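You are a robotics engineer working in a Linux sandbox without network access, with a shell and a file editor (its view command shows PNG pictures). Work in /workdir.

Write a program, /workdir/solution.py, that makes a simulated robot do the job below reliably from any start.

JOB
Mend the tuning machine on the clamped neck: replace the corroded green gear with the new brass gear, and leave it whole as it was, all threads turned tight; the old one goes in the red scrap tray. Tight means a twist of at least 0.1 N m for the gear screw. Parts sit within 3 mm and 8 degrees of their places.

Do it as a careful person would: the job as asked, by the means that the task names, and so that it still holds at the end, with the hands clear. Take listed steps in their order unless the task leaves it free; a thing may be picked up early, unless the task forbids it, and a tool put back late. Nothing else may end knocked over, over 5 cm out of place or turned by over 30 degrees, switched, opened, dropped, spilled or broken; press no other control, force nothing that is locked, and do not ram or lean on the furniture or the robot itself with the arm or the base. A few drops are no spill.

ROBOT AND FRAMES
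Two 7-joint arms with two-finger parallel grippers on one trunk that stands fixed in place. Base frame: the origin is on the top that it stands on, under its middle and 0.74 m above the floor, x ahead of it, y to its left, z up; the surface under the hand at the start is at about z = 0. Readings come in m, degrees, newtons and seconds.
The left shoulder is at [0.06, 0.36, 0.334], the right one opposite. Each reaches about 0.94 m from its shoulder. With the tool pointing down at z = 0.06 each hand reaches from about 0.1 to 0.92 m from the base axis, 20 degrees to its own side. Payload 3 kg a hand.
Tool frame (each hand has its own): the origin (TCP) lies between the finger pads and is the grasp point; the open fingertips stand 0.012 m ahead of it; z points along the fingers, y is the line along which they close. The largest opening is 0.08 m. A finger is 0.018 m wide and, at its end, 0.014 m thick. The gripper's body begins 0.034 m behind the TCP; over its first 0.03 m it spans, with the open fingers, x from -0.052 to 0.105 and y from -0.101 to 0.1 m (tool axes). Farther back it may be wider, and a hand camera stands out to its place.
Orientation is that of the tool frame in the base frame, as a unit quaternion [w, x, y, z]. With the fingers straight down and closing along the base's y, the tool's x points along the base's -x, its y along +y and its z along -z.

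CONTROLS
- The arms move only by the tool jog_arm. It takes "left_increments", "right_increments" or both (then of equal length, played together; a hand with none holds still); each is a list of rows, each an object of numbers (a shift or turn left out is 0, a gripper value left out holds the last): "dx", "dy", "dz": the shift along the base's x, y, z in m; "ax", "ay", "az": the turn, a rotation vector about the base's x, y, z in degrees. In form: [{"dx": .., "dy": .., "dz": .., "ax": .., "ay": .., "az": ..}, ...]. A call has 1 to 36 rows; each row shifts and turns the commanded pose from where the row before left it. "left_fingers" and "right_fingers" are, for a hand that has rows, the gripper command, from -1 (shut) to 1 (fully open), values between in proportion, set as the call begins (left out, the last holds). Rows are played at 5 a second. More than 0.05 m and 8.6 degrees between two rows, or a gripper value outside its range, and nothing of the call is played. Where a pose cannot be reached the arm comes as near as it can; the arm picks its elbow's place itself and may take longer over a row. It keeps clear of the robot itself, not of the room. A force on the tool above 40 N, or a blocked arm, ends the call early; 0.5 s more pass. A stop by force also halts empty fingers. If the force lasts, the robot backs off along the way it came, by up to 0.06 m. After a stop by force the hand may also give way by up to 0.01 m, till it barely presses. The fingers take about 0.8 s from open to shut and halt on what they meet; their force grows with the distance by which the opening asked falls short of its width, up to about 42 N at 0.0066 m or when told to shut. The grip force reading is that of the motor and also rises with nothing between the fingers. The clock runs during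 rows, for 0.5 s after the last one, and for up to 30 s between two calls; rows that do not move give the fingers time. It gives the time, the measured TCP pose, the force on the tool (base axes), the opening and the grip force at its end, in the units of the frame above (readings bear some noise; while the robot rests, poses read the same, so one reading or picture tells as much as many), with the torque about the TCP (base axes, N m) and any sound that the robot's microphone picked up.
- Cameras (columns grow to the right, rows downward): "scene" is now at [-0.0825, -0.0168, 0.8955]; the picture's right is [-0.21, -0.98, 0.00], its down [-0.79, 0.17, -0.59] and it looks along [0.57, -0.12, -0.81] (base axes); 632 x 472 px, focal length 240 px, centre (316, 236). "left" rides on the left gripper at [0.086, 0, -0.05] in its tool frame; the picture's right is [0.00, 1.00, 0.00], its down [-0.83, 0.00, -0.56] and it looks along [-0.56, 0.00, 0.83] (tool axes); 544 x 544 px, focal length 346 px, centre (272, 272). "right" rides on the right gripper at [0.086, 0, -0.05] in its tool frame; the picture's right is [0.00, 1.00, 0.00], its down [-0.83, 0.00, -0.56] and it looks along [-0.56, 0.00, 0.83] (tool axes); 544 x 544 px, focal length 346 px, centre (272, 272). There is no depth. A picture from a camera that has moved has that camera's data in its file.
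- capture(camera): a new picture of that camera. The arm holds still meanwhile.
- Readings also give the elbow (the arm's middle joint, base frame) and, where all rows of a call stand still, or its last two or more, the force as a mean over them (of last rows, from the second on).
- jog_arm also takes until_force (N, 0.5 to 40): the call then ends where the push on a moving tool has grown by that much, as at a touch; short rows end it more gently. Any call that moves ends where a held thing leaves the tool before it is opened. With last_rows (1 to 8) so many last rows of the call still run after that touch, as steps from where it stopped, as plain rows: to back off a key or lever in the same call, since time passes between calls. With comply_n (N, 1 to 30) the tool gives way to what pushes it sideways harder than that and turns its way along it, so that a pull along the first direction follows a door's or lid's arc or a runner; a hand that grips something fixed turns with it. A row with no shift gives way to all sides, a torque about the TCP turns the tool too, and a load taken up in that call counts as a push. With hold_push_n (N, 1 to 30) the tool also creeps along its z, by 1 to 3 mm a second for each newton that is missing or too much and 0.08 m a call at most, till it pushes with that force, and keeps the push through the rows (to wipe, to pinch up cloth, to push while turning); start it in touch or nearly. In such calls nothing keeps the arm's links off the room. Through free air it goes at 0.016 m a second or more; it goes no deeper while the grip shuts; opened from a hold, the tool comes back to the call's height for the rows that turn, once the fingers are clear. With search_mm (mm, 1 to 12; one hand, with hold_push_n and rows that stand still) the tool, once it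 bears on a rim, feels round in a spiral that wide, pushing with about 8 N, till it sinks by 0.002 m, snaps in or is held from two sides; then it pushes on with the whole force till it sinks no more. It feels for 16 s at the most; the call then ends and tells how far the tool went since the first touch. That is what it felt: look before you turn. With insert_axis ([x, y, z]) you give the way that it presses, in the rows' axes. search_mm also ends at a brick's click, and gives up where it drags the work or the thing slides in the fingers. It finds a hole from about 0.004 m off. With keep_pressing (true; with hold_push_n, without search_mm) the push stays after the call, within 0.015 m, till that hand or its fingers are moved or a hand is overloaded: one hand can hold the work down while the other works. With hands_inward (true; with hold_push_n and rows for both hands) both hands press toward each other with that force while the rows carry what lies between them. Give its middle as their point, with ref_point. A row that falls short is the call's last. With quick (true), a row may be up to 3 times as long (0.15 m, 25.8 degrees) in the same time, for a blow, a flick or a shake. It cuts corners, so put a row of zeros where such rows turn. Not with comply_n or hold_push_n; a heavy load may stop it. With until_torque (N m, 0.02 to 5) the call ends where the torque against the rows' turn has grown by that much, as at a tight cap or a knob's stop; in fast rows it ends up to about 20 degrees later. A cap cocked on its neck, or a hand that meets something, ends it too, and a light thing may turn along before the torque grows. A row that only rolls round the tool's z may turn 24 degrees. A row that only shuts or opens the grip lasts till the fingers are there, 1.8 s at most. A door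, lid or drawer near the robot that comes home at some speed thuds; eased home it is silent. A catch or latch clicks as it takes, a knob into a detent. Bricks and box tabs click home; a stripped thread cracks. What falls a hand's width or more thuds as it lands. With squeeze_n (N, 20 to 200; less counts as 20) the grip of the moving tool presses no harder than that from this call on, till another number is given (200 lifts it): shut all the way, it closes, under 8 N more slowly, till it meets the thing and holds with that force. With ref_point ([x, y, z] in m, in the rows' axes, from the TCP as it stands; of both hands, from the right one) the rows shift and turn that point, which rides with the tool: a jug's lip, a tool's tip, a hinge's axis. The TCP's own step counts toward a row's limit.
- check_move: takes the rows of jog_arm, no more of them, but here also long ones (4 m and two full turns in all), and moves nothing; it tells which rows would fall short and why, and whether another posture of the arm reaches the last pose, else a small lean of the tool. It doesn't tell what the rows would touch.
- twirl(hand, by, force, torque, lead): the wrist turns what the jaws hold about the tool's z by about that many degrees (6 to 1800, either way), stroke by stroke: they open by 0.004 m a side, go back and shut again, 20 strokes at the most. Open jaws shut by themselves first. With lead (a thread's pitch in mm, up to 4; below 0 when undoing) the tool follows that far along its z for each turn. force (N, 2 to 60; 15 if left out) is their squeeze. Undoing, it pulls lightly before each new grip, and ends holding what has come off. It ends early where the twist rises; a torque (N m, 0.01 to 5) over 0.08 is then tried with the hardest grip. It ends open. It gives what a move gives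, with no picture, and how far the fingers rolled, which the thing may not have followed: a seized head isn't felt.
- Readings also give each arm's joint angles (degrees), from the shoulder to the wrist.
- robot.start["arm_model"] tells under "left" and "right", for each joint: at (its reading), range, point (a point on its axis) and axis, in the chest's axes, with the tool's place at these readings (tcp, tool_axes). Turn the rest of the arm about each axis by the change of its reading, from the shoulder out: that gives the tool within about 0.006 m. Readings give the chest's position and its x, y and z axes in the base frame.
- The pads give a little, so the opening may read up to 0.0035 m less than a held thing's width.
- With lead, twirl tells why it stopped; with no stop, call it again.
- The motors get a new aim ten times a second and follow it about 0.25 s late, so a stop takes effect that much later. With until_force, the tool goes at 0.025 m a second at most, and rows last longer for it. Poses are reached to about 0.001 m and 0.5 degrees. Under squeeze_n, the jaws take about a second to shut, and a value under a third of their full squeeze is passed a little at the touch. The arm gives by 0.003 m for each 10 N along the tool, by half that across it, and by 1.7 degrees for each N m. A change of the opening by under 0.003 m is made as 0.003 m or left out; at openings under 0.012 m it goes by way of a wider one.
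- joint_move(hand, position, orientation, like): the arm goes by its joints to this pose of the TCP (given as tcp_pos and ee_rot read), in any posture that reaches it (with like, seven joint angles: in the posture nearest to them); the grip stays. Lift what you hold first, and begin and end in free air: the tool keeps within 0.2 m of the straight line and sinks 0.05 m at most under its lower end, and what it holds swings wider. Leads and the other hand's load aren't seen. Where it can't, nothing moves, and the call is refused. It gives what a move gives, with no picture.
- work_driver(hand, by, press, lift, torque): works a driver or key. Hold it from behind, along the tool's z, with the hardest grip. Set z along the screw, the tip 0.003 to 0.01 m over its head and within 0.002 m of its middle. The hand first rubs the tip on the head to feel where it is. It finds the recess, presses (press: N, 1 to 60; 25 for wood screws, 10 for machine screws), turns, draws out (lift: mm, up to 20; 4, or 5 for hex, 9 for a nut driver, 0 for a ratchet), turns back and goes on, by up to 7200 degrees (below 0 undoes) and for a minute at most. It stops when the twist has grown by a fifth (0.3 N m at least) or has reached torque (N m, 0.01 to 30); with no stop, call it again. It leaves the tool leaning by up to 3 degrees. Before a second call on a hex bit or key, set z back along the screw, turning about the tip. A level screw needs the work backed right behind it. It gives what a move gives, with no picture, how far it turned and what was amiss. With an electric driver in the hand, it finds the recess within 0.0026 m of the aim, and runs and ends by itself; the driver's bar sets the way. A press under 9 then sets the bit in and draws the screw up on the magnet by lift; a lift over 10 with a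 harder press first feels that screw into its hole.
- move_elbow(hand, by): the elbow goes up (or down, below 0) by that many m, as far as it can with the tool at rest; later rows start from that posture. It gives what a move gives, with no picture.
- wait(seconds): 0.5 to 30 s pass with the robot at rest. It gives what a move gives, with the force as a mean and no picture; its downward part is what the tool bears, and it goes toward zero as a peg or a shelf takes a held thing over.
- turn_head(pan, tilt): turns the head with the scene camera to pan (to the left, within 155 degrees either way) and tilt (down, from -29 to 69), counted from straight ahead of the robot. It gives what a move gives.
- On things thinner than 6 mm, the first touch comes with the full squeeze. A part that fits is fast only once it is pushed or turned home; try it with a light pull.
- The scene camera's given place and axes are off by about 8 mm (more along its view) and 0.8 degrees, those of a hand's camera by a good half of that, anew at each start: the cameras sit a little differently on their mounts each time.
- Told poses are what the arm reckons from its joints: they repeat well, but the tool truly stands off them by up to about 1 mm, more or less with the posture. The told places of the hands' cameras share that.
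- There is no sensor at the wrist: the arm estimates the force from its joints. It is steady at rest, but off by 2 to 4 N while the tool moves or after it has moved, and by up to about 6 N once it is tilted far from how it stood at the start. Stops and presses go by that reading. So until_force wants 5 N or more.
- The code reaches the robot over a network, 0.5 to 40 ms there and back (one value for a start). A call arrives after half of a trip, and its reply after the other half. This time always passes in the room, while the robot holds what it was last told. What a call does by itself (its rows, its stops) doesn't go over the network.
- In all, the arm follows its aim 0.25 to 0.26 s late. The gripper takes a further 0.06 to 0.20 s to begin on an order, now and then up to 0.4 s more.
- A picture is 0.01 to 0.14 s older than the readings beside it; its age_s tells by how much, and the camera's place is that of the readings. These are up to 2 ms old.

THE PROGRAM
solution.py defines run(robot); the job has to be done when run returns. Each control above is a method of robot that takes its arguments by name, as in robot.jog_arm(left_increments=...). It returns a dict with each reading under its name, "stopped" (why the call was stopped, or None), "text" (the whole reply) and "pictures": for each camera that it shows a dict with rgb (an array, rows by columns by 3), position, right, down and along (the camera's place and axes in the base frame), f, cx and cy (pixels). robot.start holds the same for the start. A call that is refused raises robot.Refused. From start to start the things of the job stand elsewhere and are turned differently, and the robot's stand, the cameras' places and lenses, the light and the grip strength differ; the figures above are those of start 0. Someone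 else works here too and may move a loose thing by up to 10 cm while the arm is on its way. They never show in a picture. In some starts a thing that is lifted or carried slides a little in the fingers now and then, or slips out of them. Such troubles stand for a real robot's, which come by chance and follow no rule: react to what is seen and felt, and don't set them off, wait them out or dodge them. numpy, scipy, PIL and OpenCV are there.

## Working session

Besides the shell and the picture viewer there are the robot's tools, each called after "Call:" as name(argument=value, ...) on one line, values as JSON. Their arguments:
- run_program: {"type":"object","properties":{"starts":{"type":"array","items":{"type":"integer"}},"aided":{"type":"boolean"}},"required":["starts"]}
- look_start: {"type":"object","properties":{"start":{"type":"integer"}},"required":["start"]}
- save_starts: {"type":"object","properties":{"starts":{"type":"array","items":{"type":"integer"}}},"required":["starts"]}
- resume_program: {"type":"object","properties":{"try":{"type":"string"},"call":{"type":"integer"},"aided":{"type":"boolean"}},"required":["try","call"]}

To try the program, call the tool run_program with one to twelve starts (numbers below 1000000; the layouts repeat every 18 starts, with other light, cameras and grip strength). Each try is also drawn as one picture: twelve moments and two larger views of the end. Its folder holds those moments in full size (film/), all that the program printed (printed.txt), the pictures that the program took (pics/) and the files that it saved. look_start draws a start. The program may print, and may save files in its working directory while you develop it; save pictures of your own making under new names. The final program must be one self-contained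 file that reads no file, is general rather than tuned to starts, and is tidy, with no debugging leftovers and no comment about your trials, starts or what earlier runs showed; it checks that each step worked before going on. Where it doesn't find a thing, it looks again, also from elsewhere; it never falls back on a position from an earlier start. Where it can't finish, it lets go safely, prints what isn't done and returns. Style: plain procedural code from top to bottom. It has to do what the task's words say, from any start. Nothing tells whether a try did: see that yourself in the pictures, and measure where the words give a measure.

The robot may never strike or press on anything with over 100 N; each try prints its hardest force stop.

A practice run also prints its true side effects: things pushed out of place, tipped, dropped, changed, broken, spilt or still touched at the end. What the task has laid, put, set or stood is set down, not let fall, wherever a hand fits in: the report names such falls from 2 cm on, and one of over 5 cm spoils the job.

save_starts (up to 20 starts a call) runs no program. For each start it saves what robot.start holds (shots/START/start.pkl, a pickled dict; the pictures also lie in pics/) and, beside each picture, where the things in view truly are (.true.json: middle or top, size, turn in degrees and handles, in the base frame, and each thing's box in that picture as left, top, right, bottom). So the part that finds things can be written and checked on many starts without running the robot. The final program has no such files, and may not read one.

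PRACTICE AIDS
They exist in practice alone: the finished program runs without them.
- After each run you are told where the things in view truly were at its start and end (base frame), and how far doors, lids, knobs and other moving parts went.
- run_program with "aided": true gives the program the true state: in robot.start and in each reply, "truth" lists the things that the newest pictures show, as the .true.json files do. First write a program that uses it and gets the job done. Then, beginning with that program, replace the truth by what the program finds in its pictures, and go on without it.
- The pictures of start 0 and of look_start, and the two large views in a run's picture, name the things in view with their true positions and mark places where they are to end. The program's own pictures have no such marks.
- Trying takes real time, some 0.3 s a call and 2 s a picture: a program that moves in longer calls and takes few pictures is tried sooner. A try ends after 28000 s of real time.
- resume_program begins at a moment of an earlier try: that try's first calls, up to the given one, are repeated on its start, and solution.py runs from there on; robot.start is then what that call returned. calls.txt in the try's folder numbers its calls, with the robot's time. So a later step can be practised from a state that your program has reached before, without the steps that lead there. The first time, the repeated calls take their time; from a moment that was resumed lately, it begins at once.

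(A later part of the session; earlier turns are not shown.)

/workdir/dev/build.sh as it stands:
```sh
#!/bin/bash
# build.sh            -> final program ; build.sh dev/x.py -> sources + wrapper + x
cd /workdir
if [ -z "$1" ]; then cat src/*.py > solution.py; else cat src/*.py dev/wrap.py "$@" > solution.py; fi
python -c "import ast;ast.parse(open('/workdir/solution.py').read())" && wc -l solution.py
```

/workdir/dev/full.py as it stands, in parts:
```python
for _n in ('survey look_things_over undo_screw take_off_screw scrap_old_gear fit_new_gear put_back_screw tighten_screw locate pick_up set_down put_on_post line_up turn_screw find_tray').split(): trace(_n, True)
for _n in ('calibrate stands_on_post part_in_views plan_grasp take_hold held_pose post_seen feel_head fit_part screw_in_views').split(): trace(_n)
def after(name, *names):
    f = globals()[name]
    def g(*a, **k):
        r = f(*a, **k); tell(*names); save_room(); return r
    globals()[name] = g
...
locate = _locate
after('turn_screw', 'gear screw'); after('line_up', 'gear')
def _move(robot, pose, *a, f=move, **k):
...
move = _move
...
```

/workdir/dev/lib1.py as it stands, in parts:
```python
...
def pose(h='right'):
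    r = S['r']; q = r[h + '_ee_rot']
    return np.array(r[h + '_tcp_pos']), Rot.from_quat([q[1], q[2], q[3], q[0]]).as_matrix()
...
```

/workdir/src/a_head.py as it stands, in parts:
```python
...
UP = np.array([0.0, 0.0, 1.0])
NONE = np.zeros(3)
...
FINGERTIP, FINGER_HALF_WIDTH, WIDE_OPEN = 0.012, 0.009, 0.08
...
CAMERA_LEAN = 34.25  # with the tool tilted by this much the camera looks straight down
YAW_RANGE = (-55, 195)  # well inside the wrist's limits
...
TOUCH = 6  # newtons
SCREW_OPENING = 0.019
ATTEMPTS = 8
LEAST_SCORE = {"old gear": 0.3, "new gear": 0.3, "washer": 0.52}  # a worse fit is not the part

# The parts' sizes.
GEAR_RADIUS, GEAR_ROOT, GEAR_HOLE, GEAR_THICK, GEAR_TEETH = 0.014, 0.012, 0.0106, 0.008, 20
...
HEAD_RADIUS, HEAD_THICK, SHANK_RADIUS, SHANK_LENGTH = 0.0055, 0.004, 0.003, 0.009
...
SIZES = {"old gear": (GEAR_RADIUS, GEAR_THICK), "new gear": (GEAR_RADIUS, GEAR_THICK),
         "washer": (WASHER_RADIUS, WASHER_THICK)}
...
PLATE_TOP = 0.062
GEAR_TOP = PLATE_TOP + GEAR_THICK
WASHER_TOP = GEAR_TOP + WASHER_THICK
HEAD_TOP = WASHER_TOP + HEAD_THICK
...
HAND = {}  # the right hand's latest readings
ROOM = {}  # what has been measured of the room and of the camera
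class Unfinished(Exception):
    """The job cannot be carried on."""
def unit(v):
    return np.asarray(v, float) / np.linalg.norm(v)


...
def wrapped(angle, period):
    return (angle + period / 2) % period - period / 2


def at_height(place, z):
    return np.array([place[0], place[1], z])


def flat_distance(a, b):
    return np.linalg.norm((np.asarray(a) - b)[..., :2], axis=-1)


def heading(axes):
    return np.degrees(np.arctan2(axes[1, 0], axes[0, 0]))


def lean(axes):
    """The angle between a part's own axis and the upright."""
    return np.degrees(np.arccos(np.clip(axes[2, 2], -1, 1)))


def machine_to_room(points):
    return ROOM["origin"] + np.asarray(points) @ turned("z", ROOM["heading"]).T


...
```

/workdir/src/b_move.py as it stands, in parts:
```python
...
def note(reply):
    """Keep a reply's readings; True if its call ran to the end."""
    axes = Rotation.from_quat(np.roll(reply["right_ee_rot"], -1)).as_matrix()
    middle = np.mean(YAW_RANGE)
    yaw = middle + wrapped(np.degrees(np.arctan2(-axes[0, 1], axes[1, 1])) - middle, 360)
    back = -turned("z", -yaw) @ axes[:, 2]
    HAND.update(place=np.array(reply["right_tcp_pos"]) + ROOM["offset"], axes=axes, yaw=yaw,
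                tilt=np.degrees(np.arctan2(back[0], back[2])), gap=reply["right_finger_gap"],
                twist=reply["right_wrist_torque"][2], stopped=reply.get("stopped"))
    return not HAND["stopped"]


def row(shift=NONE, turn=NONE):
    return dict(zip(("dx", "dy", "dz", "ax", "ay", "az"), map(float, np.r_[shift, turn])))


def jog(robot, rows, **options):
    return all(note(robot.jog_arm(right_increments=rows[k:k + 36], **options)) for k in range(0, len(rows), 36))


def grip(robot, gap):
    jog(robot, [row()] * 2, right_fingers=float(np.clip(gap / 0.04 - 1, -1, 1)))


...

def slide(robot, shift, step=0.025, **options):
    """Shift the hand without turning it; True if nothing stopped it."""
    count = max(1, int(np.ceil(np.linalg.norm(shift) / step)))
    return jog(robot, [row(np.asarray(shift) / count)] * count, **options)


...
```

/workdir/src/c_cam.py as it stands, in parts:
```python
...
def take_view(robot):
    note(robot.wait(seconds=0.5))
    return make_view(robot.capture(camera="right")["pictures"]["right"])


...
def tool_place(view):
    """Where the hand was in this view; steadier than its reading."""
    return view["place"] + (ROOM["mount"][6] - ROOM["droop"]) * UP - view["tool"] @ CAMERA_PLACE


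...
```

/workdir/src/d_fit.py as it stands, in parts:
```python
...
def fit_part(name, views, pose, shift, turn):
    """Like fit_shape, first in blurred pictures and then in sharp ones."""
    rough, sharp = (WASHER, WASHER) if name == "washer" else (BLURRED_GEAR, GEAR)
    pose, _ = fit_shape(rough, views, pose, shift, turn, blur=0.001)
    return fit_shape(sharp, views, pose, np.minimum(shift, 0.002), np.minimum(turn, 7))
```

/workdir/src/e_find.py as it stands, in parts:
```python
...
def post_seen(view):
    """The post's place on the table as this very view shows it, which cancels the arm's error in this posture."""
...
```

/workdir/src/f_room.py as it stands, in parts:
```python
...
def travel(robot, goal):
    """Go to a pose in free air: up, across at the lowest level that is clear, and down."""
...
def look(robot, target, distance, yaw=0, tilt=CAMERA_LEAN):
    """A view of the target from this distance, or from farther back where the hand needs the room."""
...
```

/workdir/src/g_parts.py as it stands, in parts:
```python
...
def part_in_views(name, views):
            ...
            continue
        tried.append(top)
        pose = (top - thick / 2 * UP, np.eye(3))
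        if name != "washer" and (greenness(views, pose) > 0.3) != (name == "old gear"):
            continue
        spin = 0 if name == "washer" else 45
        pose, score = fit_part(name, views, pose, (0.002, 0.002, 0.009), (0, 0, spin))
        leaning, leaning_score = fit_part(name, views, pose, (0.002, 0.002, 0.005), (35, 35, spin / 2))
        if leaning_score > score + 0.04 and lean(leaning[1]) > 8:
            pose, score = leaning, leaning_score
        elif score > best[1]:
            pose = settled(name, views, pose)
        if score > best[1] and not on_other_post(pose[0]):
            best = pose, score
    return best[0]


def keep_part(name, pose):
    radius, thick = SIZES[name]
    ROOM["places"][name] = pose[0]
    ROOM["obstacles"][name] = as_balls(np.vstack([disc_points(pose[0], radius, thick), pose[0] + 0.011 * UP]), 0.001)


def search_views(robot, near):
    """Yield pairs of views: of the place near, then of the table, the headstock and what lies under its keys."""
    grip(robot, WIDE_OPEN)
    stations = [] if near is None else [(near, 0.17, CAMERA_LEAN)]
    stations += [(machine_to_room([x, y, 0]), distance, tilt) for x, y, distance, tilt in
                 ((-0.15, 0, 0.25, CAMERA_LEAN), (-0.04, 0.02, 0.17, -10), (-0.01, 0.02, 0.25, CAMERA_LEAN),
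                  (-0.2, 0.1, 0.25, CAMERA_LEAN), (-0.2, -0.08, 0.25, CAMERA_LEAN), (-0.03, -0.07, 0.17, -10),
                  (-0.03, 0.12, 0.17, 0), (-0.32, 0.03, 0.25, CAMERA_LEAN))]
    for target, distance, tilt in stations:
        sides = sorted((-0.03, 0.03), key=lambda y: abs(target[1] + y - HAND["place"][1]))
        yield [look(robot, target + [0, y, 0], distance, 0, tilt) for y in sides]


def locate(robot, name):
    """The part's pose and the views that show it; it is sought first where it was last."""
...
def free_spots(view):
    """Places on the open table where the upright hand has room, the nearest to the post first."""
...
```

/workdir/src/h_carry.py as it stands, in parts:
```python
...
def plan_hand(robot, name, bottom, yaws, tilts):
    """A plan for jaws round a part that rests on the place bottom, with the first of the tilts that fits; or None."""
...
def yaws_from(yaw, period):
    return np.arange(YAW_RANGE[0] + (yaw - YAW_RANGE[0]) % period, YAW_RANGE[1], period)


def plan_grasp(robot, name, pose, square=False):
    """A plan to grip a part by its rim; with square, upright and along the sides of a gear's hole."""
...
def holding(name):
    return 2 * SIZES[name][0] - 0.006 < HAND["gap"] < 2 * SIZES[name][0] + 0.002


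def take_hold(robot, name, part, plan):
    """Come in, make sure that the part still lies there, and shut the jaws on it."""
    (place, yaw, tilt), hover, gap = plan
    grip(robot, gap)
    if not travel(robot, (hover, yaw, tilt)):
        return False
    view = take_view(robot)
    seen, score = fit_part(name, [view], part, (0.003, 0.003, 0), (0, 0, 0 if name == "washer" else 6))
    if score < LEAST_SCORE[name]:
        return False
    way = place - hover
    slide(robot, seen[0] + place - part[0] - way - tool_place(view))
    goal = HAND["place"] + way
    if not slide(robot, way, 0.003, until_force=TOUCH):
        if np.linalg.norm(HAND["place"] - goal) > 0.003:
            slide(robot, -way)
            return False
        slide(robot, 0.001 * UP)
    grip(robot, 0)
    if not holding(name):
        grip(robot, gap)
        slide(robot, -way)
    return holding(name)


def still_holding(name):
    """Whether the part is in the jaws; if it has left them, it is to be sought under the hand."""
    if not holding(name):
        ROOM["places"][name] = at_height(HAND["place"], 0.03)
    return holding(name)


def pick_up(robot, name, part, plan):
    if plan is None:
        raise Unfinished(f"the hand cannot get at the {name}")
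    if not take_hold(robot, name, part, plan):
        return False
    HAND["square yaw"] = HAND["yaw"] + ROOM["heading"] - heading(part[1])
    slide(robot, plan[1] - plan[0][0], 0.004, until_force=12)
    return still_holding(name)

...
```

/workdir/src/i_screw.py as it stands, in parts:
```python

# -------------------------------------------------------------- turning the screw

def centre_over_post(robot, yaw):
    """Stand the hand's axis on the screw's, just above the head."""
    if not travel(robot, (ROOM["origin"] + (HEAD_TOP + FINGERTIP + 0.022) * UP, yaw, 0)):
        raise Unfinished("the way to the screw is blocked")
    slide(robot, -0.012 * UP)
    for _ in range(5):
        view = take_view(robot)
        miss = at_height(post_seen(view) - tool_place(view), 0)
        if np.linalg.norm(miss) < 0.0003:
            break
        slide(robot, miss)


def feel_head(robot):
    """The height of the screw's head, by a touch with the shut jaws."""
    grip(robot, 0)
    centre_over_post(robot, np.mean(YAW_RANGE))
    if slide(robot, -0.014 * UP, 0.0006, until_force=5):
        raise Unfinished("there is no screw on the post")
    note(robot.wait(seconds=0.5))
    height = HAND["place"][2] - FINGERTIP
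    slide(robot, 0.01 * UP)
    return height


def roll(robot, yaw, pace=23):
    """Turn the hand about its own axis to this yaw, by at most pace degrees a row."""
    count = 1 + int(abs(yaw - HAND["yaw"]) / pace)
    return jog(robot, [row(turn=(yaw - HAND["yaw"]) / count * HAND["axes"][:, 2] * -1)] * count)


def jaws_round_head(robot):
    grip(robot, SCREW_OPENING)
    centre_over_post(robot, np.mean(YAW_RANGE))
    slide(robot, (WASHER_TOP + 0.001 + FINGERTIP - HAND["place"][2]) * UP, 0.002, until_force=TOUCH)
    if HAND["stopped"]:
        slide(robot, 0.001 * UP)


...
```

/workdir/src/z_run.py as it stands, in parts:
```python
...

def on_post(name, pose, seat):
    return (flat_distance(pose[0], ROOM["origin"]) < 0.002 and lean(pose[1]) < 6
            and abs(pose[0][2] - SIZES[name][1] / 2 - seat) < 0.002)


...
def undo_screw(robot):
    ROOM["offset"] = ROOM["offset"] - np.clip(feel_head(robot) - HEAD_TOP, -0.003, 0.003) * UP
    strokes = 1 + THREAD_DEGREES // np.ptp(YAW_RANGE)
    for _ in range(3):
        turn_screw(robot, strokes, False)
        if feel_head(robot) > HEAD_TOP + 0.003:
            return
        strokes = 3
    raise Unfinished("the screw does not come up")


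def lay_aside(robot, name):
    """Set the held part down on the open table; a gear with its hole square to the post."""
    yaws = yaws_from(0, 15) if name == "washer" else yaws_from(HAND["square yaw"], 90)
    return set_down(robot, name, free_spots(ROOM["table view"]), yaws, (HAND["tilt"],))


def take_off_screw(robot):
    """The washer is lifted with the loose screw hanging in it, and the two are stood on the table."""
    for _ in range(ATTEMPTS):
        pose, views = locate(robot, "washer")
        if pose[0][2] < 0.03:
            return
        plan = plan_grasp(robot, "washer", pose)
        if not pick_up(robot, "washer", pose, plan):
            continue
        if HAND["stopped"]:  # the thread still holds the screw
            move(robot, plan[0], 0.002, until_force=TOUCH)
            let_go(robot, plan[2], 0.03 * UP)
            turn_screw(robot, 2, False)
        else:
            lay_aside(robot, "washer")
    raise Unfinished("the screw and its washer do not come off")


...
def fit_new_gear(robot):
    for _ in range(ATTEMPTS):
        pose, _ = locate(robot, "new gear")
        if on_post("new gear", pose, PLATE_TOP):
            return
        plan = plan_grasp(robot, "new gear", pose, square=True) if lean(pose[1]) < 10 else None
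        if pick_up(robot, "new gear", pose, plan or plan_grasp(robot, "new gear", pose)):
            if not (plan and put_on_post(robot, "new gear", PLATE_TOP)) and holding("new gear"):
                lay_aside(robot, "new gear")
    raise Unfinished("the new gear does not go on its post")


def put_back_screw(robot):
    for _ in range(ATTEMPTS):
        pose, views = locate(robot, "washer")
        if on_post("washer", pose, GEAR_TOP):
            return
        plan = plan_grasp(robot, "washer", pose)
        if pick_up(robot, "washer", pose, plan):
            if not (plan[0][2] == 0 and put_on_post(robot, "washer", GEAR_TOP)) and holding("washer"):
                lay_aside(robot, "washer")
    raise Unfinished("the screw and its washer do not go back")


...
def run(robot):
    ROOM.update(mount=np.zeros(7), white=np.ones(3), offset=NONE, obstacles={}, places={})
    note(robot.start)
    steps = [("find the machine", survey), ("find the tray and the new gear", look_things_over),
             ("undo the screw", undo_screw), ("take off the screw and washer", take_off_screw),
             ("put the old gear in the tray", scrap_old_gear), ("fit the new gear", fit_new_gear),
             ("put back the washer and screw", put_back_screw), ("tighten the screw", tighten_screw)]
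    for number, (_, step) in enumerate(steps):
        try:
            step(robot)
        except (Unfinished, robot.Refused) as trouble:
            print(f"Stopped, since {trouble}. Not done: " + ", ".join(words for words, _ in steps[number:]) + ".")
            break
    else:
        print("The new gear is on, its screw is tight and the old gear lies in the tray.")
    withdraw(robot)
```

```bash
cd /workdir && python - <<'EOF'
import re
def sub(f,a,b):
    s=open(f).read(); assert s.count(a)==1,(f,a,s.count(a)); open(f,'w').write(s.replace(a,b))
# head
sub('src/a_head.py','''LEAST_SCORE = {"old gear": 0.3, "new gear": 0.3, "washer": 0.52}  # a worse fit is not the part
''','''LEAST_SCORE = {"old gear": 0.3, "new gear": 0.3, "washer": 0.52}  # a worse fit is not the part
STILL_THERE = 0.3  # the least score of a part that is seen again where it was
''')
# move
sub('src/b_move.py','''                tilt=np.degrees(np.arctan2(back[0], back[2])), gap=reply["right_finger_gap"],
                twist=reply["right_wrist_torque"][2], stopped=reply.get("stopped"))''','''                tilt=np.degrees(np.arctan2(back[0], back[2])), gap=reply["right_finger_gap"], stopped=reply.get("stopped"))''')
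sub('src/b_move.py','''def slide(robot, shift, step=0.025, **options):
    """Shift the hand without turning it; True if nothing stopped it."""
    count = max(1, int(np.ceil(np.linalg.norm(shift) / step)))
    return jog(robot, [row(np.asarray(shift) / count)] * count, **options)
''','''def rows_along(shift, step):
    count = max(1, int(np.ceil(np.linalg.norm(shift) / step)))
    return [row(np.asarray(shift) / count)] * count


def slide(robot, shift, step=0.025, **options):
    """Shift the hand without turning it; True if nothing stopped it."""
    return jog(robot, rows_along(shift, step), **options)


def ease(robot, shift, slow=0.004):
    """Shift the hand, the last stretch slowly, till it touches something; True if it touched nothing."""
    last = unit(shift) * min(slow, np.linalg.norm(shift))
    return jog(robot, rows_along(shift - last, 0.003) + rows_along(last, 0.0007), until_force=TOUCH)
''')
# parts
sub('src/g_parts.py','leaning_score > score + 0.04','leaning_score > score + 0.06')
sub('src/g_parts.py','''    stations = [] if near is None else [(near, 0.17, CAMERA_LEAN)]
    stations += [(machine_to_room([x, y, 0]), distance, tilt) for x, y, distance, tilt in
                 ((-0.15, 0, 0.25, CAMERA_LEAN), (-0.04, 0.02, 0.17, -10), (-0.01, 0.02, 0.25, CAMERA_LEAN),
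                  (-0.2, 0.1, 0.25, CAMERA_LEAN), (-0.2, -0.08, 0.25, CAMERA_LEAN), (-0.03, -0.07, 0.17, -10),
                  (-0.03, 0.12, 0.17, 0), (-0.32, 0.03, 0.25, CAMERA_LEAN))]
    for target, distance, tilt in stations:
''','''    if near is not None:
        yield [look(robot, near + [0, y, 0], 0.16, 0, tilt) for y, tilt in ((-0.015, 0), (0.015, CAMERA_LEAN))]
    for x, y, distance, tilt in ((-0.15, 0, 0.25, CAMERA_LEAN), (-0.04, 0.02, 0.17, -10), (-0.01, 0.02, 0.25, CAMERA_LEAN),
                                 (-0.2, 0.1, 0.25, CAMERA_LEAN), (-0.2, -0.08, 0.25, CAMERA_LEAN), (-0.03, -0.07, 0.17, -10),
                                 (-0.03, 0.12, 0.17, 0), (-0.32, 0.03, 0.25, CAMERA_LEAN)):
        target = machine_to_room([x, y, 0])
''')
s=open('src/h_carry.py').read()
i=s.index('def take_hold'); 
s=s[:i]+'''def take_hold(robot, name, part, plan):
    """Come in, make sure that the part still lies there, and shut the jaws on it."""
    (place, yaw, tilt), hover, gap = plan
    grip(robot, gap)
    if not travel(robot, (hover, yaw, tilt)):
        return False
    view = take_view(robot)
    seen, score = fit_part(name, [view], part, (0.003, 0.003, 0), (0, 0, 0 if name == "washer" else 6))
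    if score < STILL_THERE:
        return False
    middle = HAND["place"] + seen[0] - tool_place(view)
    goal = middle + place - part[0]
    slide(robot, goal + hover - place - HAND["place"])
    if not ease(robot, goal - HAND["place"]):
        slide(robot, 0.001 * UP)
    if np.linalg.norm(HAND["place"] - goal) < 0.0035:
        HAND["load"] = (middle - HAND["place"]) @ HAND["axes"] * [1, 0, 1]
        grip(robot, 0)
        if holding(name):
            return True
        grip(robot, gap)
    slide(robot, hover - place)
    return False


def still_holding(name):
    """Whether the part is in the jaws; if it has left them, it is to be sought under the hand."""
    if not holding(name):
        ROOM["places"][name] = at_height(HAND["place"], 0.03)
    return holding(name)


def pick_up(robot, name, part, plan):
    if plan is None:
        raise Unfinished(f"the hand cannot get at the {name}")
    if not take_hold(robot, name, part, plan):
        return False
    HAND["square yaw"] = HAND["yaw"] + ROOM["heading"] - heading(part[1])
    slide(robot, plan[1] - plan[0][0], 0.004, until_force=12)
    return still_holding(name)


def let_go(robot, name, gap, way):
    keep_part(name, (HAND["place"] + HAND["axes"] @ HAND["load"], np.eye(3)))
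    grip(robot, gap)
    slide(robot, way, 0.012)


def set_down(robot, name, bottoms, yaws, tilts):
    """Set the held part down by touch on the first of these places where the hand fits in."""
    plan = next(filter(None, (plan_hand(robot, name, bottom, yaws, (tilt,))
                              for tilt in tilts for bottom in bottoms)), None)
    if plan is None:
        raise Unfinished(f"there is no room to set the {name} down")
    (place, yaw, tilt), hover, gap = plan
    if travel(robot, (hover, yaw, tilt)) and move(robot, (place + 0.008 * UP, yaw, tilt), 0.004, until_force=TOUCH):
        slide(robot, -0.014 * UP, 0.0008, until_force=TOUCH)
    if not still_holding(name):
        return False
    if HAND["place"][2] > place[2] + 0.012:
        raise Unfinished(f"the {name} does not reach its resting place")
    let_go(robot, name, gap, hover - HAND["place"])
    return True


def centre_over_post(robot, point):
    """Shift the hand sideways till this point of its frame is on the post's axis."""
    for _ in range(3):
        view = take_view(robot)
        miss = at_height(post_seen(view) - tool_place(view) - view["tool"] @ point, 0)
        if np.linalg.norm(miss) < 0.0004:
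            break
        slide(robot, miss, 0.003, until_force=10)


def square_up_gear(robot):
    """See how the gear lies in the jaws, and turn the hand so that it is level and square to the post."""
    view = take_view(robot)
    expected = (tool_place(view) + view["tool"] @ HAND["load"], view["tool"] @ np.diag([-1.0, 1, -1]))
    (place, axes), score = fit_part("new gear", [view], expected, (0.001, 0.001, 0.0005), (1, 3, 12))
    slid, slid_score = fit_part("new gear", [view], expected, (0.006, 0.001, 0.005), (1, 14, 12))
    if slid_score > score + 0.1:
        (place, axes), score = slid, slid_score
    HAND["load"] = (place - tool_place(view)) @ view["tool"]
    slant = np.degrees(np.arcsin(axes[2, 0]))
    yaw = HAND["yaw"] + wrapped(ROOM["heading"] - heading(axes), 90)
    return score > STILL_THERE and move(robot, (HAND["place"], yaw, HAND["tilt"] + slant * (abs(slant) > 3)))


def put_on_post(robot, name, seat):
    """Lower the held part over the post till its underside rests at the height seat; True if it was left there."""
    radius, thick = SIZES[name]
    over = ROOM["origin"] + (seat + FINGERTIP + 0.02) * UP
    if travel(robot, (over, ROOM["heading"] + 90, 0)) and holding(name) and (name == "washer" or square_up_gear(robot)):
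        centre_over_post(robot, HAND["load"])
        resting = seat + thick / 2 - (HAND["axes"] @ HAND["load"])[2]
        ease(robot, (resting - 0.004 - HAND["place"][2]) * UP, 0.017)
        if name != "washer" and holding(name) and HAND["place"][2] > resting + 0.003:
            jog(robot, [row()] * 3, hold_push_n=9, search_mm=2)
        if holding(name) and HAND["place"][2] < resting + (0.007 if name == "washer" else 0.004):
            let_go(robot, name, 2 * radius + 0.004, 0.03 * UP)
            return True
        slide(robot, (over[2] - HAND["place"][2]) * UP, 0.004)
    if still_holding(name):
        lay_aside(robot, name)
    return False


def lay_aside(robot, name):
    """Set the held part down on the open table; a gear with its hole square to the post."""
    yaws = yaws_from(0, 15) if name == "washer" else yaws_from(HAND["square yaw"], 90)
    return set_down(robot, name, free_spots(ROOM["table view"]), yaws, (HAND["tilt"],))

'''
open('src/h_carry.py','w').write(s)
open('src/i_screw.py','w').write('''
# -------------------------------------------------------------- turning the screw

def come_over_screw(robot, gap):
    grip(robot, gap)
    if not travel(robot, (ROOM["origin"] + (HEAD_TOP + FINGERTIP + 0.022) * UP, np.mean(YAW_RANGE), 0)):
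        raise Unfinished("the way to the screw is blocked")
    slide(robot, -0.012 * UP)
    centre_over_post(robot, NONE)


def feel_head(robot):
    """The height of the screw's head, by a touch with the shut jaws."""
    come_over_screw(robot, 0)
    if slide(robot, -0.014 * UP, 0.0006, until_force=5):
        raise Unfinished("there is no screw on the post")
    note(robot.wait(seconds=0.5))
    height = HAND["place"][2] - FINGERTIP
    slide(robot, 0.01 * UP)
    return height


def roll(robot, yaw, pace=23):
    """Turn the hand about its own axis to this yaw, by at most pace degrees a row."""
    count = 1 + int(abs(yaw - HAND["yaw"]) / pace)
    return jog(robot, [row(turn=(HAND["yaw"] - yaw) / count * HAND["axes"][:, 2])] * count)


def jaws_round_head(robot):
    come_over_screw(robot, SCREW_OPENING)
    if not ease(robot, (WASHER_TOP + 0.001 + FINGERTIP - HAND["place"][2]) * UP):
        slide(robot, 0.001 * UP)
    centre_over_post(robot, NONE)


def stroke(robot, tighten, pace=23):
    """Turn the screw by its head through the wrist's whole range."""
    start, end = YAW_RANGE[::-1] if tighten else YAW_RANGE
    follow = (-0.0005 if tighten else 0.0005) * UP
    roll(robot, start)
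    grip(robot, 0)
    if not 2 * HEAD_RADIUS - 0.004 < HAND["gap"] < 2 * HEAD_RADIUS + 0.001:
        grip(robot, SCREW_OPENING)
        raise Unfinished("the jaws do not hold the screw's head")
    slide(robot, follow)
    roll(robot, end, pace)
    grip(robot, SCREW_OPENING)
    slide(robot, -follow)


def turn_screw(robot, strokes, tighten, pace=23):
    jaws_round_head(robot)
    for _ in range(strokes):
        stroke(robot, tighten, pace)
    roll(robot, np.mean(YAW_RANGE))
    slide(robot, 0.025 * UP)

''')
sub('src/z_run.py','''def on_post(name, pose, seat):
    return (flat_distance(pose[0], ROOM["origin"]) < 0.002 and lean(pose[1]) < 6
            and abs(pose[0][2] - SIZES[name][1] / 2 - seat) < 0.002)
''','''def on_post(name, pose, views, seat):
    post = np.mean([post_seen(view) for view in views], 0)
    return (flat_distance(pose[0], post) < 0.0015 and lean(pose[1]) < 6
            and abs(pose[0][2] - SIZES[name][1] / 2 - seat) < 0.002)
''')
sub('src/z_run.py','''    ROOM["offset"] = ROOM["offset"] - np.clip(feel_head(robot) - HEAD_TOP, -0.003, 0.003) * UP
''','''    ROOM["droop"] = np.clip(feel_head(robot) - HEAD_TOP, -0.003, 0.003)
    ROOM["offset"] = ROOM["offset"] - ROOM["droop"] * UP
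''')
sub('src/z_run.py','''def lay_aside(robot, name):
    """Set the held part down on the open table; a gear with its hole square to the post."""
    yaws = yaws_from(0, 15) if name == "washer" else yaws_from(HAND["square yaw"], 90)
    return set_down(robot, name, free_spots(ROOM["table view"]), yaws, (HAND["tilt"],))


''','')
sub('src/z_run.py','let_go(robot, plan[2], 0.03 * UP)','let_go(robot, "washer", plan[2], 0.03 * UP)')
sub('src/z_run.py','''        pose, _ = locate(robot, "new gear")
        if on_post("new gear", pose, PLATE_TOP):
            return
        plan = plan_grasp(robot, "new gear", pose, square=True) if lean(pose[1]) < 10 else None
        if pick_up(robot, "new gear", pose, plan or plan_grasp(robot, "new gear", pose)):
            if not (plan and put_on_post(robot, "new gear", PLATE_TOP)) and holding("new gear"):
                lay_aside(robot, "new gear")
''','''        pose, views = locate(robot, "new gear")
        if on_post("new gear", pose, views, PLATE_TOP):
            return
        plan = plan_grasp(robot, "new gear", pose, square=True) if lean(pose[1]) < 10 else None
        if not pick_up(robot, "new gear", pose, plan or plan_grasp(robot, "new gear", pose)):
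            continue
        if plan:
            put_on_post(robot, "new gear", PLATE_TOP)
        else:
            lay_aside(robot, "new gear")
''')
sub('src/z_run.py','''        if on_post("washer", pose, GEAR_TOP):
            return
        plan = plan_grasp(robot, "washer", pose)
        if pick_up(robot, "washer", pose, plan):
            if not (plan[0][2] == 0 and put_on_post(robot, "washer", GEAR_TOP)) and holding("washer"):
                lay_aside(robot, "washer")
''','''        if on_post("washer", pose, views, GEAR_TOP):
            return
        plan = plan_grasp(robot, "washer", pose)
        if not pick_up(robot, "washer", pose, plan):
            continue
        if plan[0][2] == 0:
            put_on_post(robot, "washer", GEAR_TOP)
        else:
            lay_aside(robot, "washer")
''')
sub('src/z_run.py','offset=NONE, obstacles','offset=NONE, droop=0.0, obstacles')
sub('dev/wrap.py','put_on_post line_up turn_screw','put_on_post square_up_gear turn_screw')
sub('dev/wrap.py',"after('line_up', 'gear')","after('square_up_gear', 'brass')")
sub('dev/wrap.py',"held_pose post_seen","on_post post_seen")
EOF
cat dev/full.py; dev/build.sh dev/full.py
```

```text
for _n in ('survey look_things_over undo_screw take_off_screw scrap_old_gear fit_new_gear put_back_screw tighten_screw locate pick_up set_down put_on_post line_up turn_screw find_tray').split(): trace(_n, True)
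for _n in ('calibrate stands_on_post part_in_views plan_grasp take_hold held_pose post_seen feel_head fit_part screw_in_views').split(): trace(_n)
def after(name, *names):
    f = globals()[name]
    def g(*a, **k):
        r = f(*a, **k); tell(*names); save_room(); return r
    globals()[name] = g
def _locate(robot, name, f=locate):
    r = f(robot, name); tell(*{'washer': ('washer', 'gear screw'), 'old gear': ('corroded',), 'new gear': ('brass',)}[name]); save_room(); return r
locate = _locate
after('turn_screw', 'gear screw'); after('line_up', 'gear')
def _move(robot, pose, *a, f=move, **k):
    r = f(robot, pose, *a, **k)
    if not r and not HAND['stopped']: log('SHORT', fmt(pose), fmt(hand_pose()))
    return r
move = _move
def run(robot, f=run):
    f(Spy(robot)); log('END')
1235 solution.pyTraceback (most recent call last):
  File "<stdin>", line 276, in <module>
  File "<stdin>", line 3, in sub
AssertionError: ('dev/wrap.py', 'put_on_post line_up turn_screw', 0)
```

```bash
cd /workdir && sed -i "s/put_on_post line_up turn_screw/put_on_post square_up_gear turn_screw/; s/after('line_up', 'gear')/after('square_up_gear', 'brass')/; s/held_pose post_seen/on_post post_seen/" dev/full.py && dev/build.sh dev/full.py && python -m pyflakes solution.py 2>/dev/null | head
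```

```text
1235 solution.py
```

Call:
run_program(starts=[0,1,2,3,4,5], aided=true)

```text
start 0: the program ran to its end; ended at 323 s after 241 calls; force stops 0; side effects: none; picture: runs/020_start0/film.png
truly, at the start (base frame, m): new brass gear middle [0.551, -0.192, 0.004], turned -3.0 degrees; thick gear washer middle [0.629, -0.205, 0.072], turned 180.0 degrees; gear screw middle [0.629, -0.205, 0.071], turned -180.0 degrees; corroded green gear middle [0.629, -0.205, 0.066], turned 180.0 degrees; tray top [0.401, -0.208, 0.004], turned -172.0 degrees; green cross screwdriver middle [0.294, -0.296, 0.082], turned -180.0 degrees; leaflet middle [0.409, -0.5, 0.133], turned -173.0 degrees; red scrap tray middle [0.401, -0.208, 0.011], turned -172.0 degrees
truly, at the end (base frame, m): new brass gear middle [0.426, -0.33, 0.004], turned 2.0 degrees; thick gear washer middle [0.501, -0.284, 0.002], turned 158.0 degrees; corroded green gear middle [0.403, -0.207, 0.008], turned 165.0 degrees; tray top [0.401, -0.208, 0.004], turned -172.0 degrees; green cross screwdriver middle [0.294, -0.296, 0.082], turned -180.0 degrees; leaflet middle [0.409, -0.5, 0.133], turned -173.0 degrees; red scrap tray middle [0.401, -0.208, 0.011], turned -172.0 degrees
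Stopped, since the new gear does not reach its resting place. Not done: fit the new gear, put back the washer and screw, tighten the screw.

start 1: the program ran to its end; ended at 336 s after 251 calls; force stops 0; side effects: none; picture: runs/020_start1/film.png
truly, at the start (base frame, m): new brass gear middle [0.37, -0.052, 0.004], turned 5.0 degrees; thick gear washer middle [0.629, -0.105, 0.072], turned 180.0 degrees; gear screw middle [0.629, -0.105, 0.071], turned 180.0 degrees; corroded green gear middle [0.629, -0.105, 0.066], turned 180.0 degrees; tray top [0.453, -0.189, 0.004], turned -41.0 degrees; leaflet middle [0.396, -0.396, 0.133], turned 177.0 degrees; green cross screwdriver middle [0.294, -0.196, 0.082], turned 180.0 degrees; red scrap tray middle [0.453, -0.189, 0.011], turned -41.0 degrees
truly, at the end (base frame, m): new brass gear middle [0.629, -0.105, 0.066], turned 0.0 degrees; thick gear washer middle [0.497, -0.085, 0.002], turned 135.0 degrees; gear screw middle [0.497, -0.086, 0.007], turned 69.0 degrees; corroded green gear middle [0.453, -0.19, 0.008], turned 105.0 degrees; tray top [0.453, -0.189, 0.004], turned -41.0 degrees; green cross screwdriver middle [0.294, -0.196, 0.082], turned 180.0 degrees; red scrap tray middle [0.453, -0.189, 0.011], turned -41.0 degrees; leaflet middle [0.396, -0.396, 0.133], turned 177.0 degrees
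Stopped, since the hand cannot get at the washer. Not done: put back the washer and screw, tighten the screw.

start 2: the program ran to its end; ended at 597 s after 415 calls; force stops 0; side effects: none; picture: runs/020_start2/film.png
truly, at the start (base frame, m): new brass gear middle [0.412, -0.12, 0.004], turned -79.0 degrees; thick gear washer middle [0.629, -0.105, 0.072], turned 180.0 degrees; gear screw middle [0.629, -0.105, 0.071], turned -180.0 degrees; corroded green gear middle [0.629, -0.105, 0.066], turned 180.0 degrees; tray top [0.549, -0.138, 0.004], turned 63.0 degrees; leaflet middle [0.396, -0.371, 0.133], turned -178.0 degrees; green cross screwdriver middle [0.294, -0.196, 0.082], turned -180.0 degrees; red scrap tray middle [0.549, -0.138, 0.011], turned 63.0 degrees
truly, at the end (base frame, m): new brass gear middle [0.629, -0.105, 0.066], turned 176.0 degrees; thick gear washer middle [0.629, -0.105, 0.072], turned 160.0 degrees; gear screw middle [0.629, -0.105, 0.071], turned 85.0 degrees; corroded green gear middle [0.554, -0.14, 0.008], turned -90.0 degrees; tray top [0.549, -0.138, 0.004], turned 63.0 degrees; red scrap tray middle [0.549, -0.138, 0.011], turned 63.0 degrees; green cross screwdriver middle [0.294, -0.196, 0.082], turned -180.0 degrees; leaflet middle [0.396, -0.371, 0.133], turned -178.0 degrees
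The new gear is on, its screw is tight and the old gear lies in the tray.

start 3: the program ran to its end; ended at 577 s after 420 calls; force stops 0; side effects: none; picture: runs/020_start3/film.png
truly, at the start (base frame, m): new brass gear middle [0.527, -0.196, 0.004], turned 164.0 degrees; thick gear washer middle [0.629, -0.105, 0.072], turned 180.0 degrees; corroded green gear middle [0.629, -0.105, 0.066], turned 180.0 degrees; tray top [0.396, -0.074, 0.004], turned 155.0 degrees; leaflet middle [0.416, -0.4, 0.133], turned 179.0 degrees; green cross screwdriver middle [0.294, -0.196, 0.082], turned -180.0 degrees; red scrap tray middle [0.396, -0.074, 0.011], turned 155.0 degrees
truly, at the end (base frame, m): new brass gear middle [0.629, -0.105, 0.066], turned -94.0 degrees; thick gear washer middle [0.63, -0.105, 0.072], turned -178.0 degrees; gear screw middle [0.629, -0.105, 0.071], turned 70.0 degrees; corroded green gear middle [0.396, -0.074, 0.008], turned 160.0 degrees; tray top [0.396, -0.074, 0.004], turned 155.0 degrees; red scrap tray middle [0.396, -0.074, 0.011], turned 155.0 degrees; green cross screwdriver middle [0.294, -0.196, 0.082], turned -180.0 degrees; leaflet middle [0.416, -0.4, 0.133], turned 179.0 degrees
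The new gear is on, its screw is tight and the old gear lies in the tray.

start 4: the program ran to its end; ended at 590 s after 425 calls; force stops 0; side effects: none; picture: runs/020_start4/film.png
truly, at the start (base frame, m): new brass gear middle [0.404, -0.166, 0.004], turned -76.0 degrees; thick gear washer middle [0.629, -0.105, 0.072], turned 180.0 degrees; gear screw middle [0.629, -0.105, 0.071], turned -180.0 degrees; corroded green gear middle [0.629, -0.105, 0.066], turned 180.0 degrees; tray top [0.518, -0.063, 0.004], turned -99.0 degrees; leaflet middle [0.396, -0.421, 0.133], turned 177.0 degrees; green cross screwdriver middle [0.294, -0.196, 0.082], turned -180.0 degrees; red scrap tray middle [0.518, -0.063, 0.011], turned -99.0 degrees
truly, at the end (base frame, m): new brass gear middle [0.629, -0.105, 0.066], turned 177.0 degrees; thick gear washer middle [0.63, -0.105, 0.072], turned 128.0 degrees; gear screw middle [0.629, -0.105, 0.071], turned 75.0 degrees; corroded green gear middle [0.502, -0.064, 0.008], turned 75.0 degrees; tray top [0.518, -0.063, 0.004], turned -99.0 degrees; red scrap tray middle [0.518, -0.063, 0.011], turned -99.0 degrees; green cross screwdriver middle [0.294, -0.196, 0.082], turned -180.0 degrees
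The new gear is on, its screw is tight and the old gear lies in the tray.

start 5: the program ran to its end; ended at 571 s after 403 calls; force stops 0; side effects: none; picture: runs/020_start5/film.png
truly, at the start (base frame, m): new brass gear middle [0.46, -0.129, 0.004], turned -46.0 degrees; thick gear washer middle [0.629, -0.105, 0.072], turned 180.0 degrees; gear screw middle [0.629, -0.105, 0.071], turned -180.0 degrees; corroded green gear middle [0.629, -0.105, 0.066], turned 180.0 degrees; tray top [0.498, -0.03, 0.004], turned -4.0 degrees; leaflet middle [0.394, -0.39, 0.133], turned 175.0 degrees; green cross screwdriver middle [0.294, -0.196, 0.082], turned -180.0 degrees; red scrap tray middle [0.498, -0.03, 0.011], turned -4.0 degrees
truly, at the end (base frame, m): new brass gear middle [0.629, -0.105, 0.066], turned -3.0 degrees; thick gear washer middle [0.63, -0.104, 0.072], turned 164.0 degrees; gear screw middle [0.629, -0.105, 0.071], turned 73.0 degrees; corroded green gear middle [0.499, -0.033, 0.008], turned -165.0 degrees; tray top [0.498, -0.03, 0.004], turned -4.0 degrees; red scrap tray middle [0.498, -0.03, 0.011], turned -4.0 degrees; green cross screwdriver middle [0.294, -0.196, 0.082], turned -180.0 degrees
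The new gear is on, its screw is tight and the old gear lies in the tray.
```

```bash
cd /workdir; dev/L 020_start0 | tail -32; echo; dev/L 020_start1 | tail -22; echo; dev/L 020_start2 | tail -48
```

```text
 154  190.4  TRUE thick gear washer (0.1 0.5 72.0) 174.0 0
 154  190.4  TRUE gear screw (-0.9 0.5 75.0) 131.0 0
 155  190.4  = plan_grasp  washer [(0.7 -0.2 72.0), h-1.7 l0.0] -> [[(0.7 -0.2 82.7), 60.1, 0], (0.7 -0.2 117.7), 0.027]
 163  206.5  < pick_up  -> True
 163  206.5  > set_down  washer arr(44, 3) arr(16,) [0.1149]
 168  216.3  STOP row 12 TOUCH  (-129.8 -80.2 13.2) [-0.1, -0.2, 2.8] 0.0161
 170  218.6  < set_down  -> True
 177  225.8  < locate  -> [[(62.7 -111.3 -2.2), h0.2 l26.3], [v31, v32]]
 177  225.8  TRUE thick gear washer (-129.9 -79.5 2.0) 158.0 0
 177  225.8  TRUE gear screw (-129.9 -79.5 7.0) 116.0 0
 177  225.8  < take_off_screw  -> None
 177  225.8  > scrap_old_gear 
 188  238.6  < locate  -> [[(-0.4 0.4 66.0), h0.5 l0.0], [v34, v35]]
 188  238.6  TRUE corroded green gear (-0.9 0.5 66.0) -180.0 0
 189  238.6  = plan_grasp  old gear [(-0.4 0.4 66.0), h0.5 l0.0] -> [[(-0.4 0.4 75.3), 90.1, 0], (-0.4 0.4 110.3), 0.032]
 197  254.0  < pick_up  -> True
 197  254.0  > set_down  old gear [(-227.2 -2.5 4.0), (-235.2 -2.5 4.0), (-219.2 -2.5 4.0), (-243.2 -2.5 4.0), (-211.2 -2.5 4.0), (-243.2 -10.5 4.0)] arr(16,) [0.08093, -
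 202  263.9  STOP row 14 TOUCH  (-226.6 -2.6 17.8) [-2.4, 0.2, 2.0] 0.0267
 204  266.2  < set_down  -> True
 215  278.4  < locate  -> [[(-226.3 -1.9 8.0), h-14.4 l0.0], [v38, v39]]
 215  278.4  TRUE corroded green gear (-226.9 -1.5 8.0) 165.0 0
 215  278.4  < scrap_old_gear  -> None
 215  278.4  > fit_new_gear 
 222  285.8  < locate  -> [[(-78.3 13.2 4.0), h-2.5 l0.0], [v40, v41]]
 222  285.8  TRUE new brass gear (-78.9 13.5 4.0) -3.0 0
 222  285.8  = on_post new gear [(-78.3 13.2 4.0), h-2.5 l0.0] [v40, v41] 0.062 -> False
 222  285.8  = plan_grasp  new gear [(-78.3 13.2 4.0), h-2.5 l0.0] -> None
 223  285.8  = plan_grasp  new gear [(-78.3 13.2 4.0), h-2.5 l0.0] -> [[(-78.3 13.2 16.2), 180.1, 30], (-100.8 13.2 55.2), 0.037]
 233  309.9  < pick_up  -> True
 233  309.9  > set_down  new gear arr(44, 3) (1882.1 92717.5 182512.0) [30.13]
 238  317.6  STOP row 7 TOUCH t (-130.5 -79.8 29.4) [1.6, -1.2, 0.9] 0.0264
 241  323.1  END

 215  278.5  < locate  -> [[(-259.1 53.5 4.0), h4.7 l0.0], [v38, v39]]
 215  278.5  TRUE new brass gear (-258.4 53.4 4.0) 5.0 0
 215  278.5  = on_post new gear [(-259.1 53.5 4.0), h4.7 l0.0] [v38, v39] 0.062 -> False
 216  278.5  = plan_grasp  new gear [(-259.1 53.5 4.0), h4.7 l0.0] -> [[(-259.1 53.5 13.3), 94.65, 0], (-259.1 53.5 48.3), 0.037]
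 224  294.8  < pick_up  -> True
 224  294.8  > put_on_post  new gear 0.062
 227  300.1  > square_up_gear 
 230  302.1  < square_up_gear  -> True
 230  302.1  TRUE new brass gear (-0.4 0.4 84.0) 0.0 0
 233  308.7  STOP row 25 TOUCH  (-0.6 0.8 76.4) [-0.4, 0.1, 2.4] 0.0263
 235  310.9  < put_on_post  -> True
 242  319.2  < locate  -> [[(-0.5 0.3 66.0), h-0.1 l0.0], [v43, v44]]
 242  319.2  TRUE new brass gear (0.6 0.4 66.0) 0.0 0
 242  319.2  = on_post new gear [(-0.5 0.3 66.0), h-0.1 l0.0] [v43, v44] 0.062 -> True
 242  319.2  < fit_new_gear  -> None
 242  319.2  > put_back_screw 
 249  328.4  < locate  -> [[(63.5 -78.0 4.1), h-0.2 l24.4], [v45, v46]]
 249  328.4  TRUE thick gear washer (-131.4 20.4 2.0) 135.0 0
 249  328.4  TRUE gear screw (-131.4 19.4 7.0) 69.0 0
 249  328.4  = on_post washer [(63.5 -78.0 4.1), h-0.2 l24.4] [v45, v46] 0.07 -> False
 249  328.4  = plan_grasp  washer [(63.5 -78.0 4.1), h-0.2 l24.4] -> None
 251  335.9  END

 216  290.3  > fit_new_gear 
 223  298.2  < locate  -> [[(-217.0 -15.5 4.0), h10.6 l0.0], [v40, v41]]
 223  298.2  TRUE new brass gear (-217.2 -14.9 4.0) -79.0 0
 223  298.2  = on_post new gear [(-217.0 -15.5 4.0), h10.6 l0.0] [v40, v41] 0.062 -> False
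 224  298.2  = plan_grasp  new gear [(-217.0 -15.5 4.0), h10.6 l0.0] -> [[(-217.0 -15.5 13.3), 190.6, 0], (-217.0 -15.5 48.3), 0.037]
 234  319.6  < pick_up  -> True
 234  319.6  > put_on_post  new gear 0.062
 237  325.6  > square_up_gear 
 240  327.6  < square_up_gear  -> True
 240  327.6  TRUE new brass gear (-0.2 0.1 86.0) -180.0 0
 243  334.9  STOP row 28 TOUCH  (0.3 -0.7 74.3) [1.3, -1.2, -0.8] 0.0269
 245  337.1  < put_on_post  -> True
 265  359.5  < locate  -> [[(95.5 46.9 68.3), h-22.6 l13.2], [v49, v50]]
 265  359.5  TRUE new brass gear (-0.2 0.1 66.0) -180.0 0
 265  359.5  = on_post new gear [(95.5 46.9 68.3), h-22.6 l13.2] [v49, v50] 0.062 -> False
 266  359.5  = plan_grasp  new gear [(95.5 46.9 68.3), h-22.6 l13.2] -> [[(95.5 46.9 79.6), 15.97, 15], (95.5 46.9 114.6), 0.037]
 270  365.8  < pick_up  -> False
 275  371.8  SHORT [(138.4 61.9 138.6), 0, 34.25] [(114.6 47.5 144.1), 0.1976, 16.91]
 277  372.9  < locate  -> [[(-1.1 0.8 66.0), h-0.5 l0.0], [v52, v53]]
 277  372.9  TRUE new brass gear (-0.2 0.1 66.0) -180.0 0
 277  372.9  = on_post new gear [(-1.1 0.8 66.0), h-0.5 l0.0] [v52, v53] 0.062 -> True
 277  372.9  < fit_new_gear  -> None
 277  372.9  > put_back_screw 
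 284  382.7  < locate  -> [[(-152.8 61.8 2.0), h-0.3 l0.0], [v54, v55]]
 284  382.7  TRUE thick gear washer (-153.2 62.1 2.0) 90.0 0
 284  382.7  TRUE gear screw (-153.2 62.1 7.0) 53.0 0
 284  382.7  = on_post washer [(-152.8 61.8 2.0), h-0.3 l0.0] [v54, v55] 0.07 -> False
 285  382.7  = plan_grasp  washer [(-152.8 61.8 2.0), h-0.3 l0.0] -> [[(-152.8 61.8 12.7), 19.25, 0], (-152.8 61.8 47.7), 0.027]
 293  398.7  < pick_up  -> True
 293  398.7  > put_on_post  washer 0.07
 302  412.3  STOP row 27 TOUCH  (0.8 0.6 83.2) [0.6, -0.5, -0.9] 0.0163
 304  414.8  < put_on_post  -> True
 311  423.0  < locate  -> [[(0.2 0.2 72.0), h-0.2 l0.0], [v59, v60]]
 311  423.0  TRUE thick gear washer (-0.2 0.1 72.0) 161.0 0
 311  423.0  TRUE gear screw (-0.2 0.1 75.0) 123.0 0
 311  423.0  = on_post washer [(0.2 0.2 72.0), h-0.2 l0.0] [v59, v60] 0.07 -> True
 311  423.0  < put_back_screw  -> None
 311  423.0  > tighten_screw 
 311  423.0  > turn_screw  7 True
 363  500.6  < turn_screw  -> None
 363  500.6  TRUE gear screw (-0.2 0.1 71.0) 96.0 0
 372  511.1  STOP row 22 TOUCH  (1.0 0.7 89.8) [-0.4, -1.1, 0.2] 0.0
 374  512.8  = feel_head  -> 0.0778
 374  512.8  > turn_screw  4 True
 413  592.8  < turn_screw  -> None
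 413  592.8  TRUE gear screw (-0.2 0.1 71.0) 85.0 0
 413  592.8  < tighten_screw  -> None
 415  597.0  END
```

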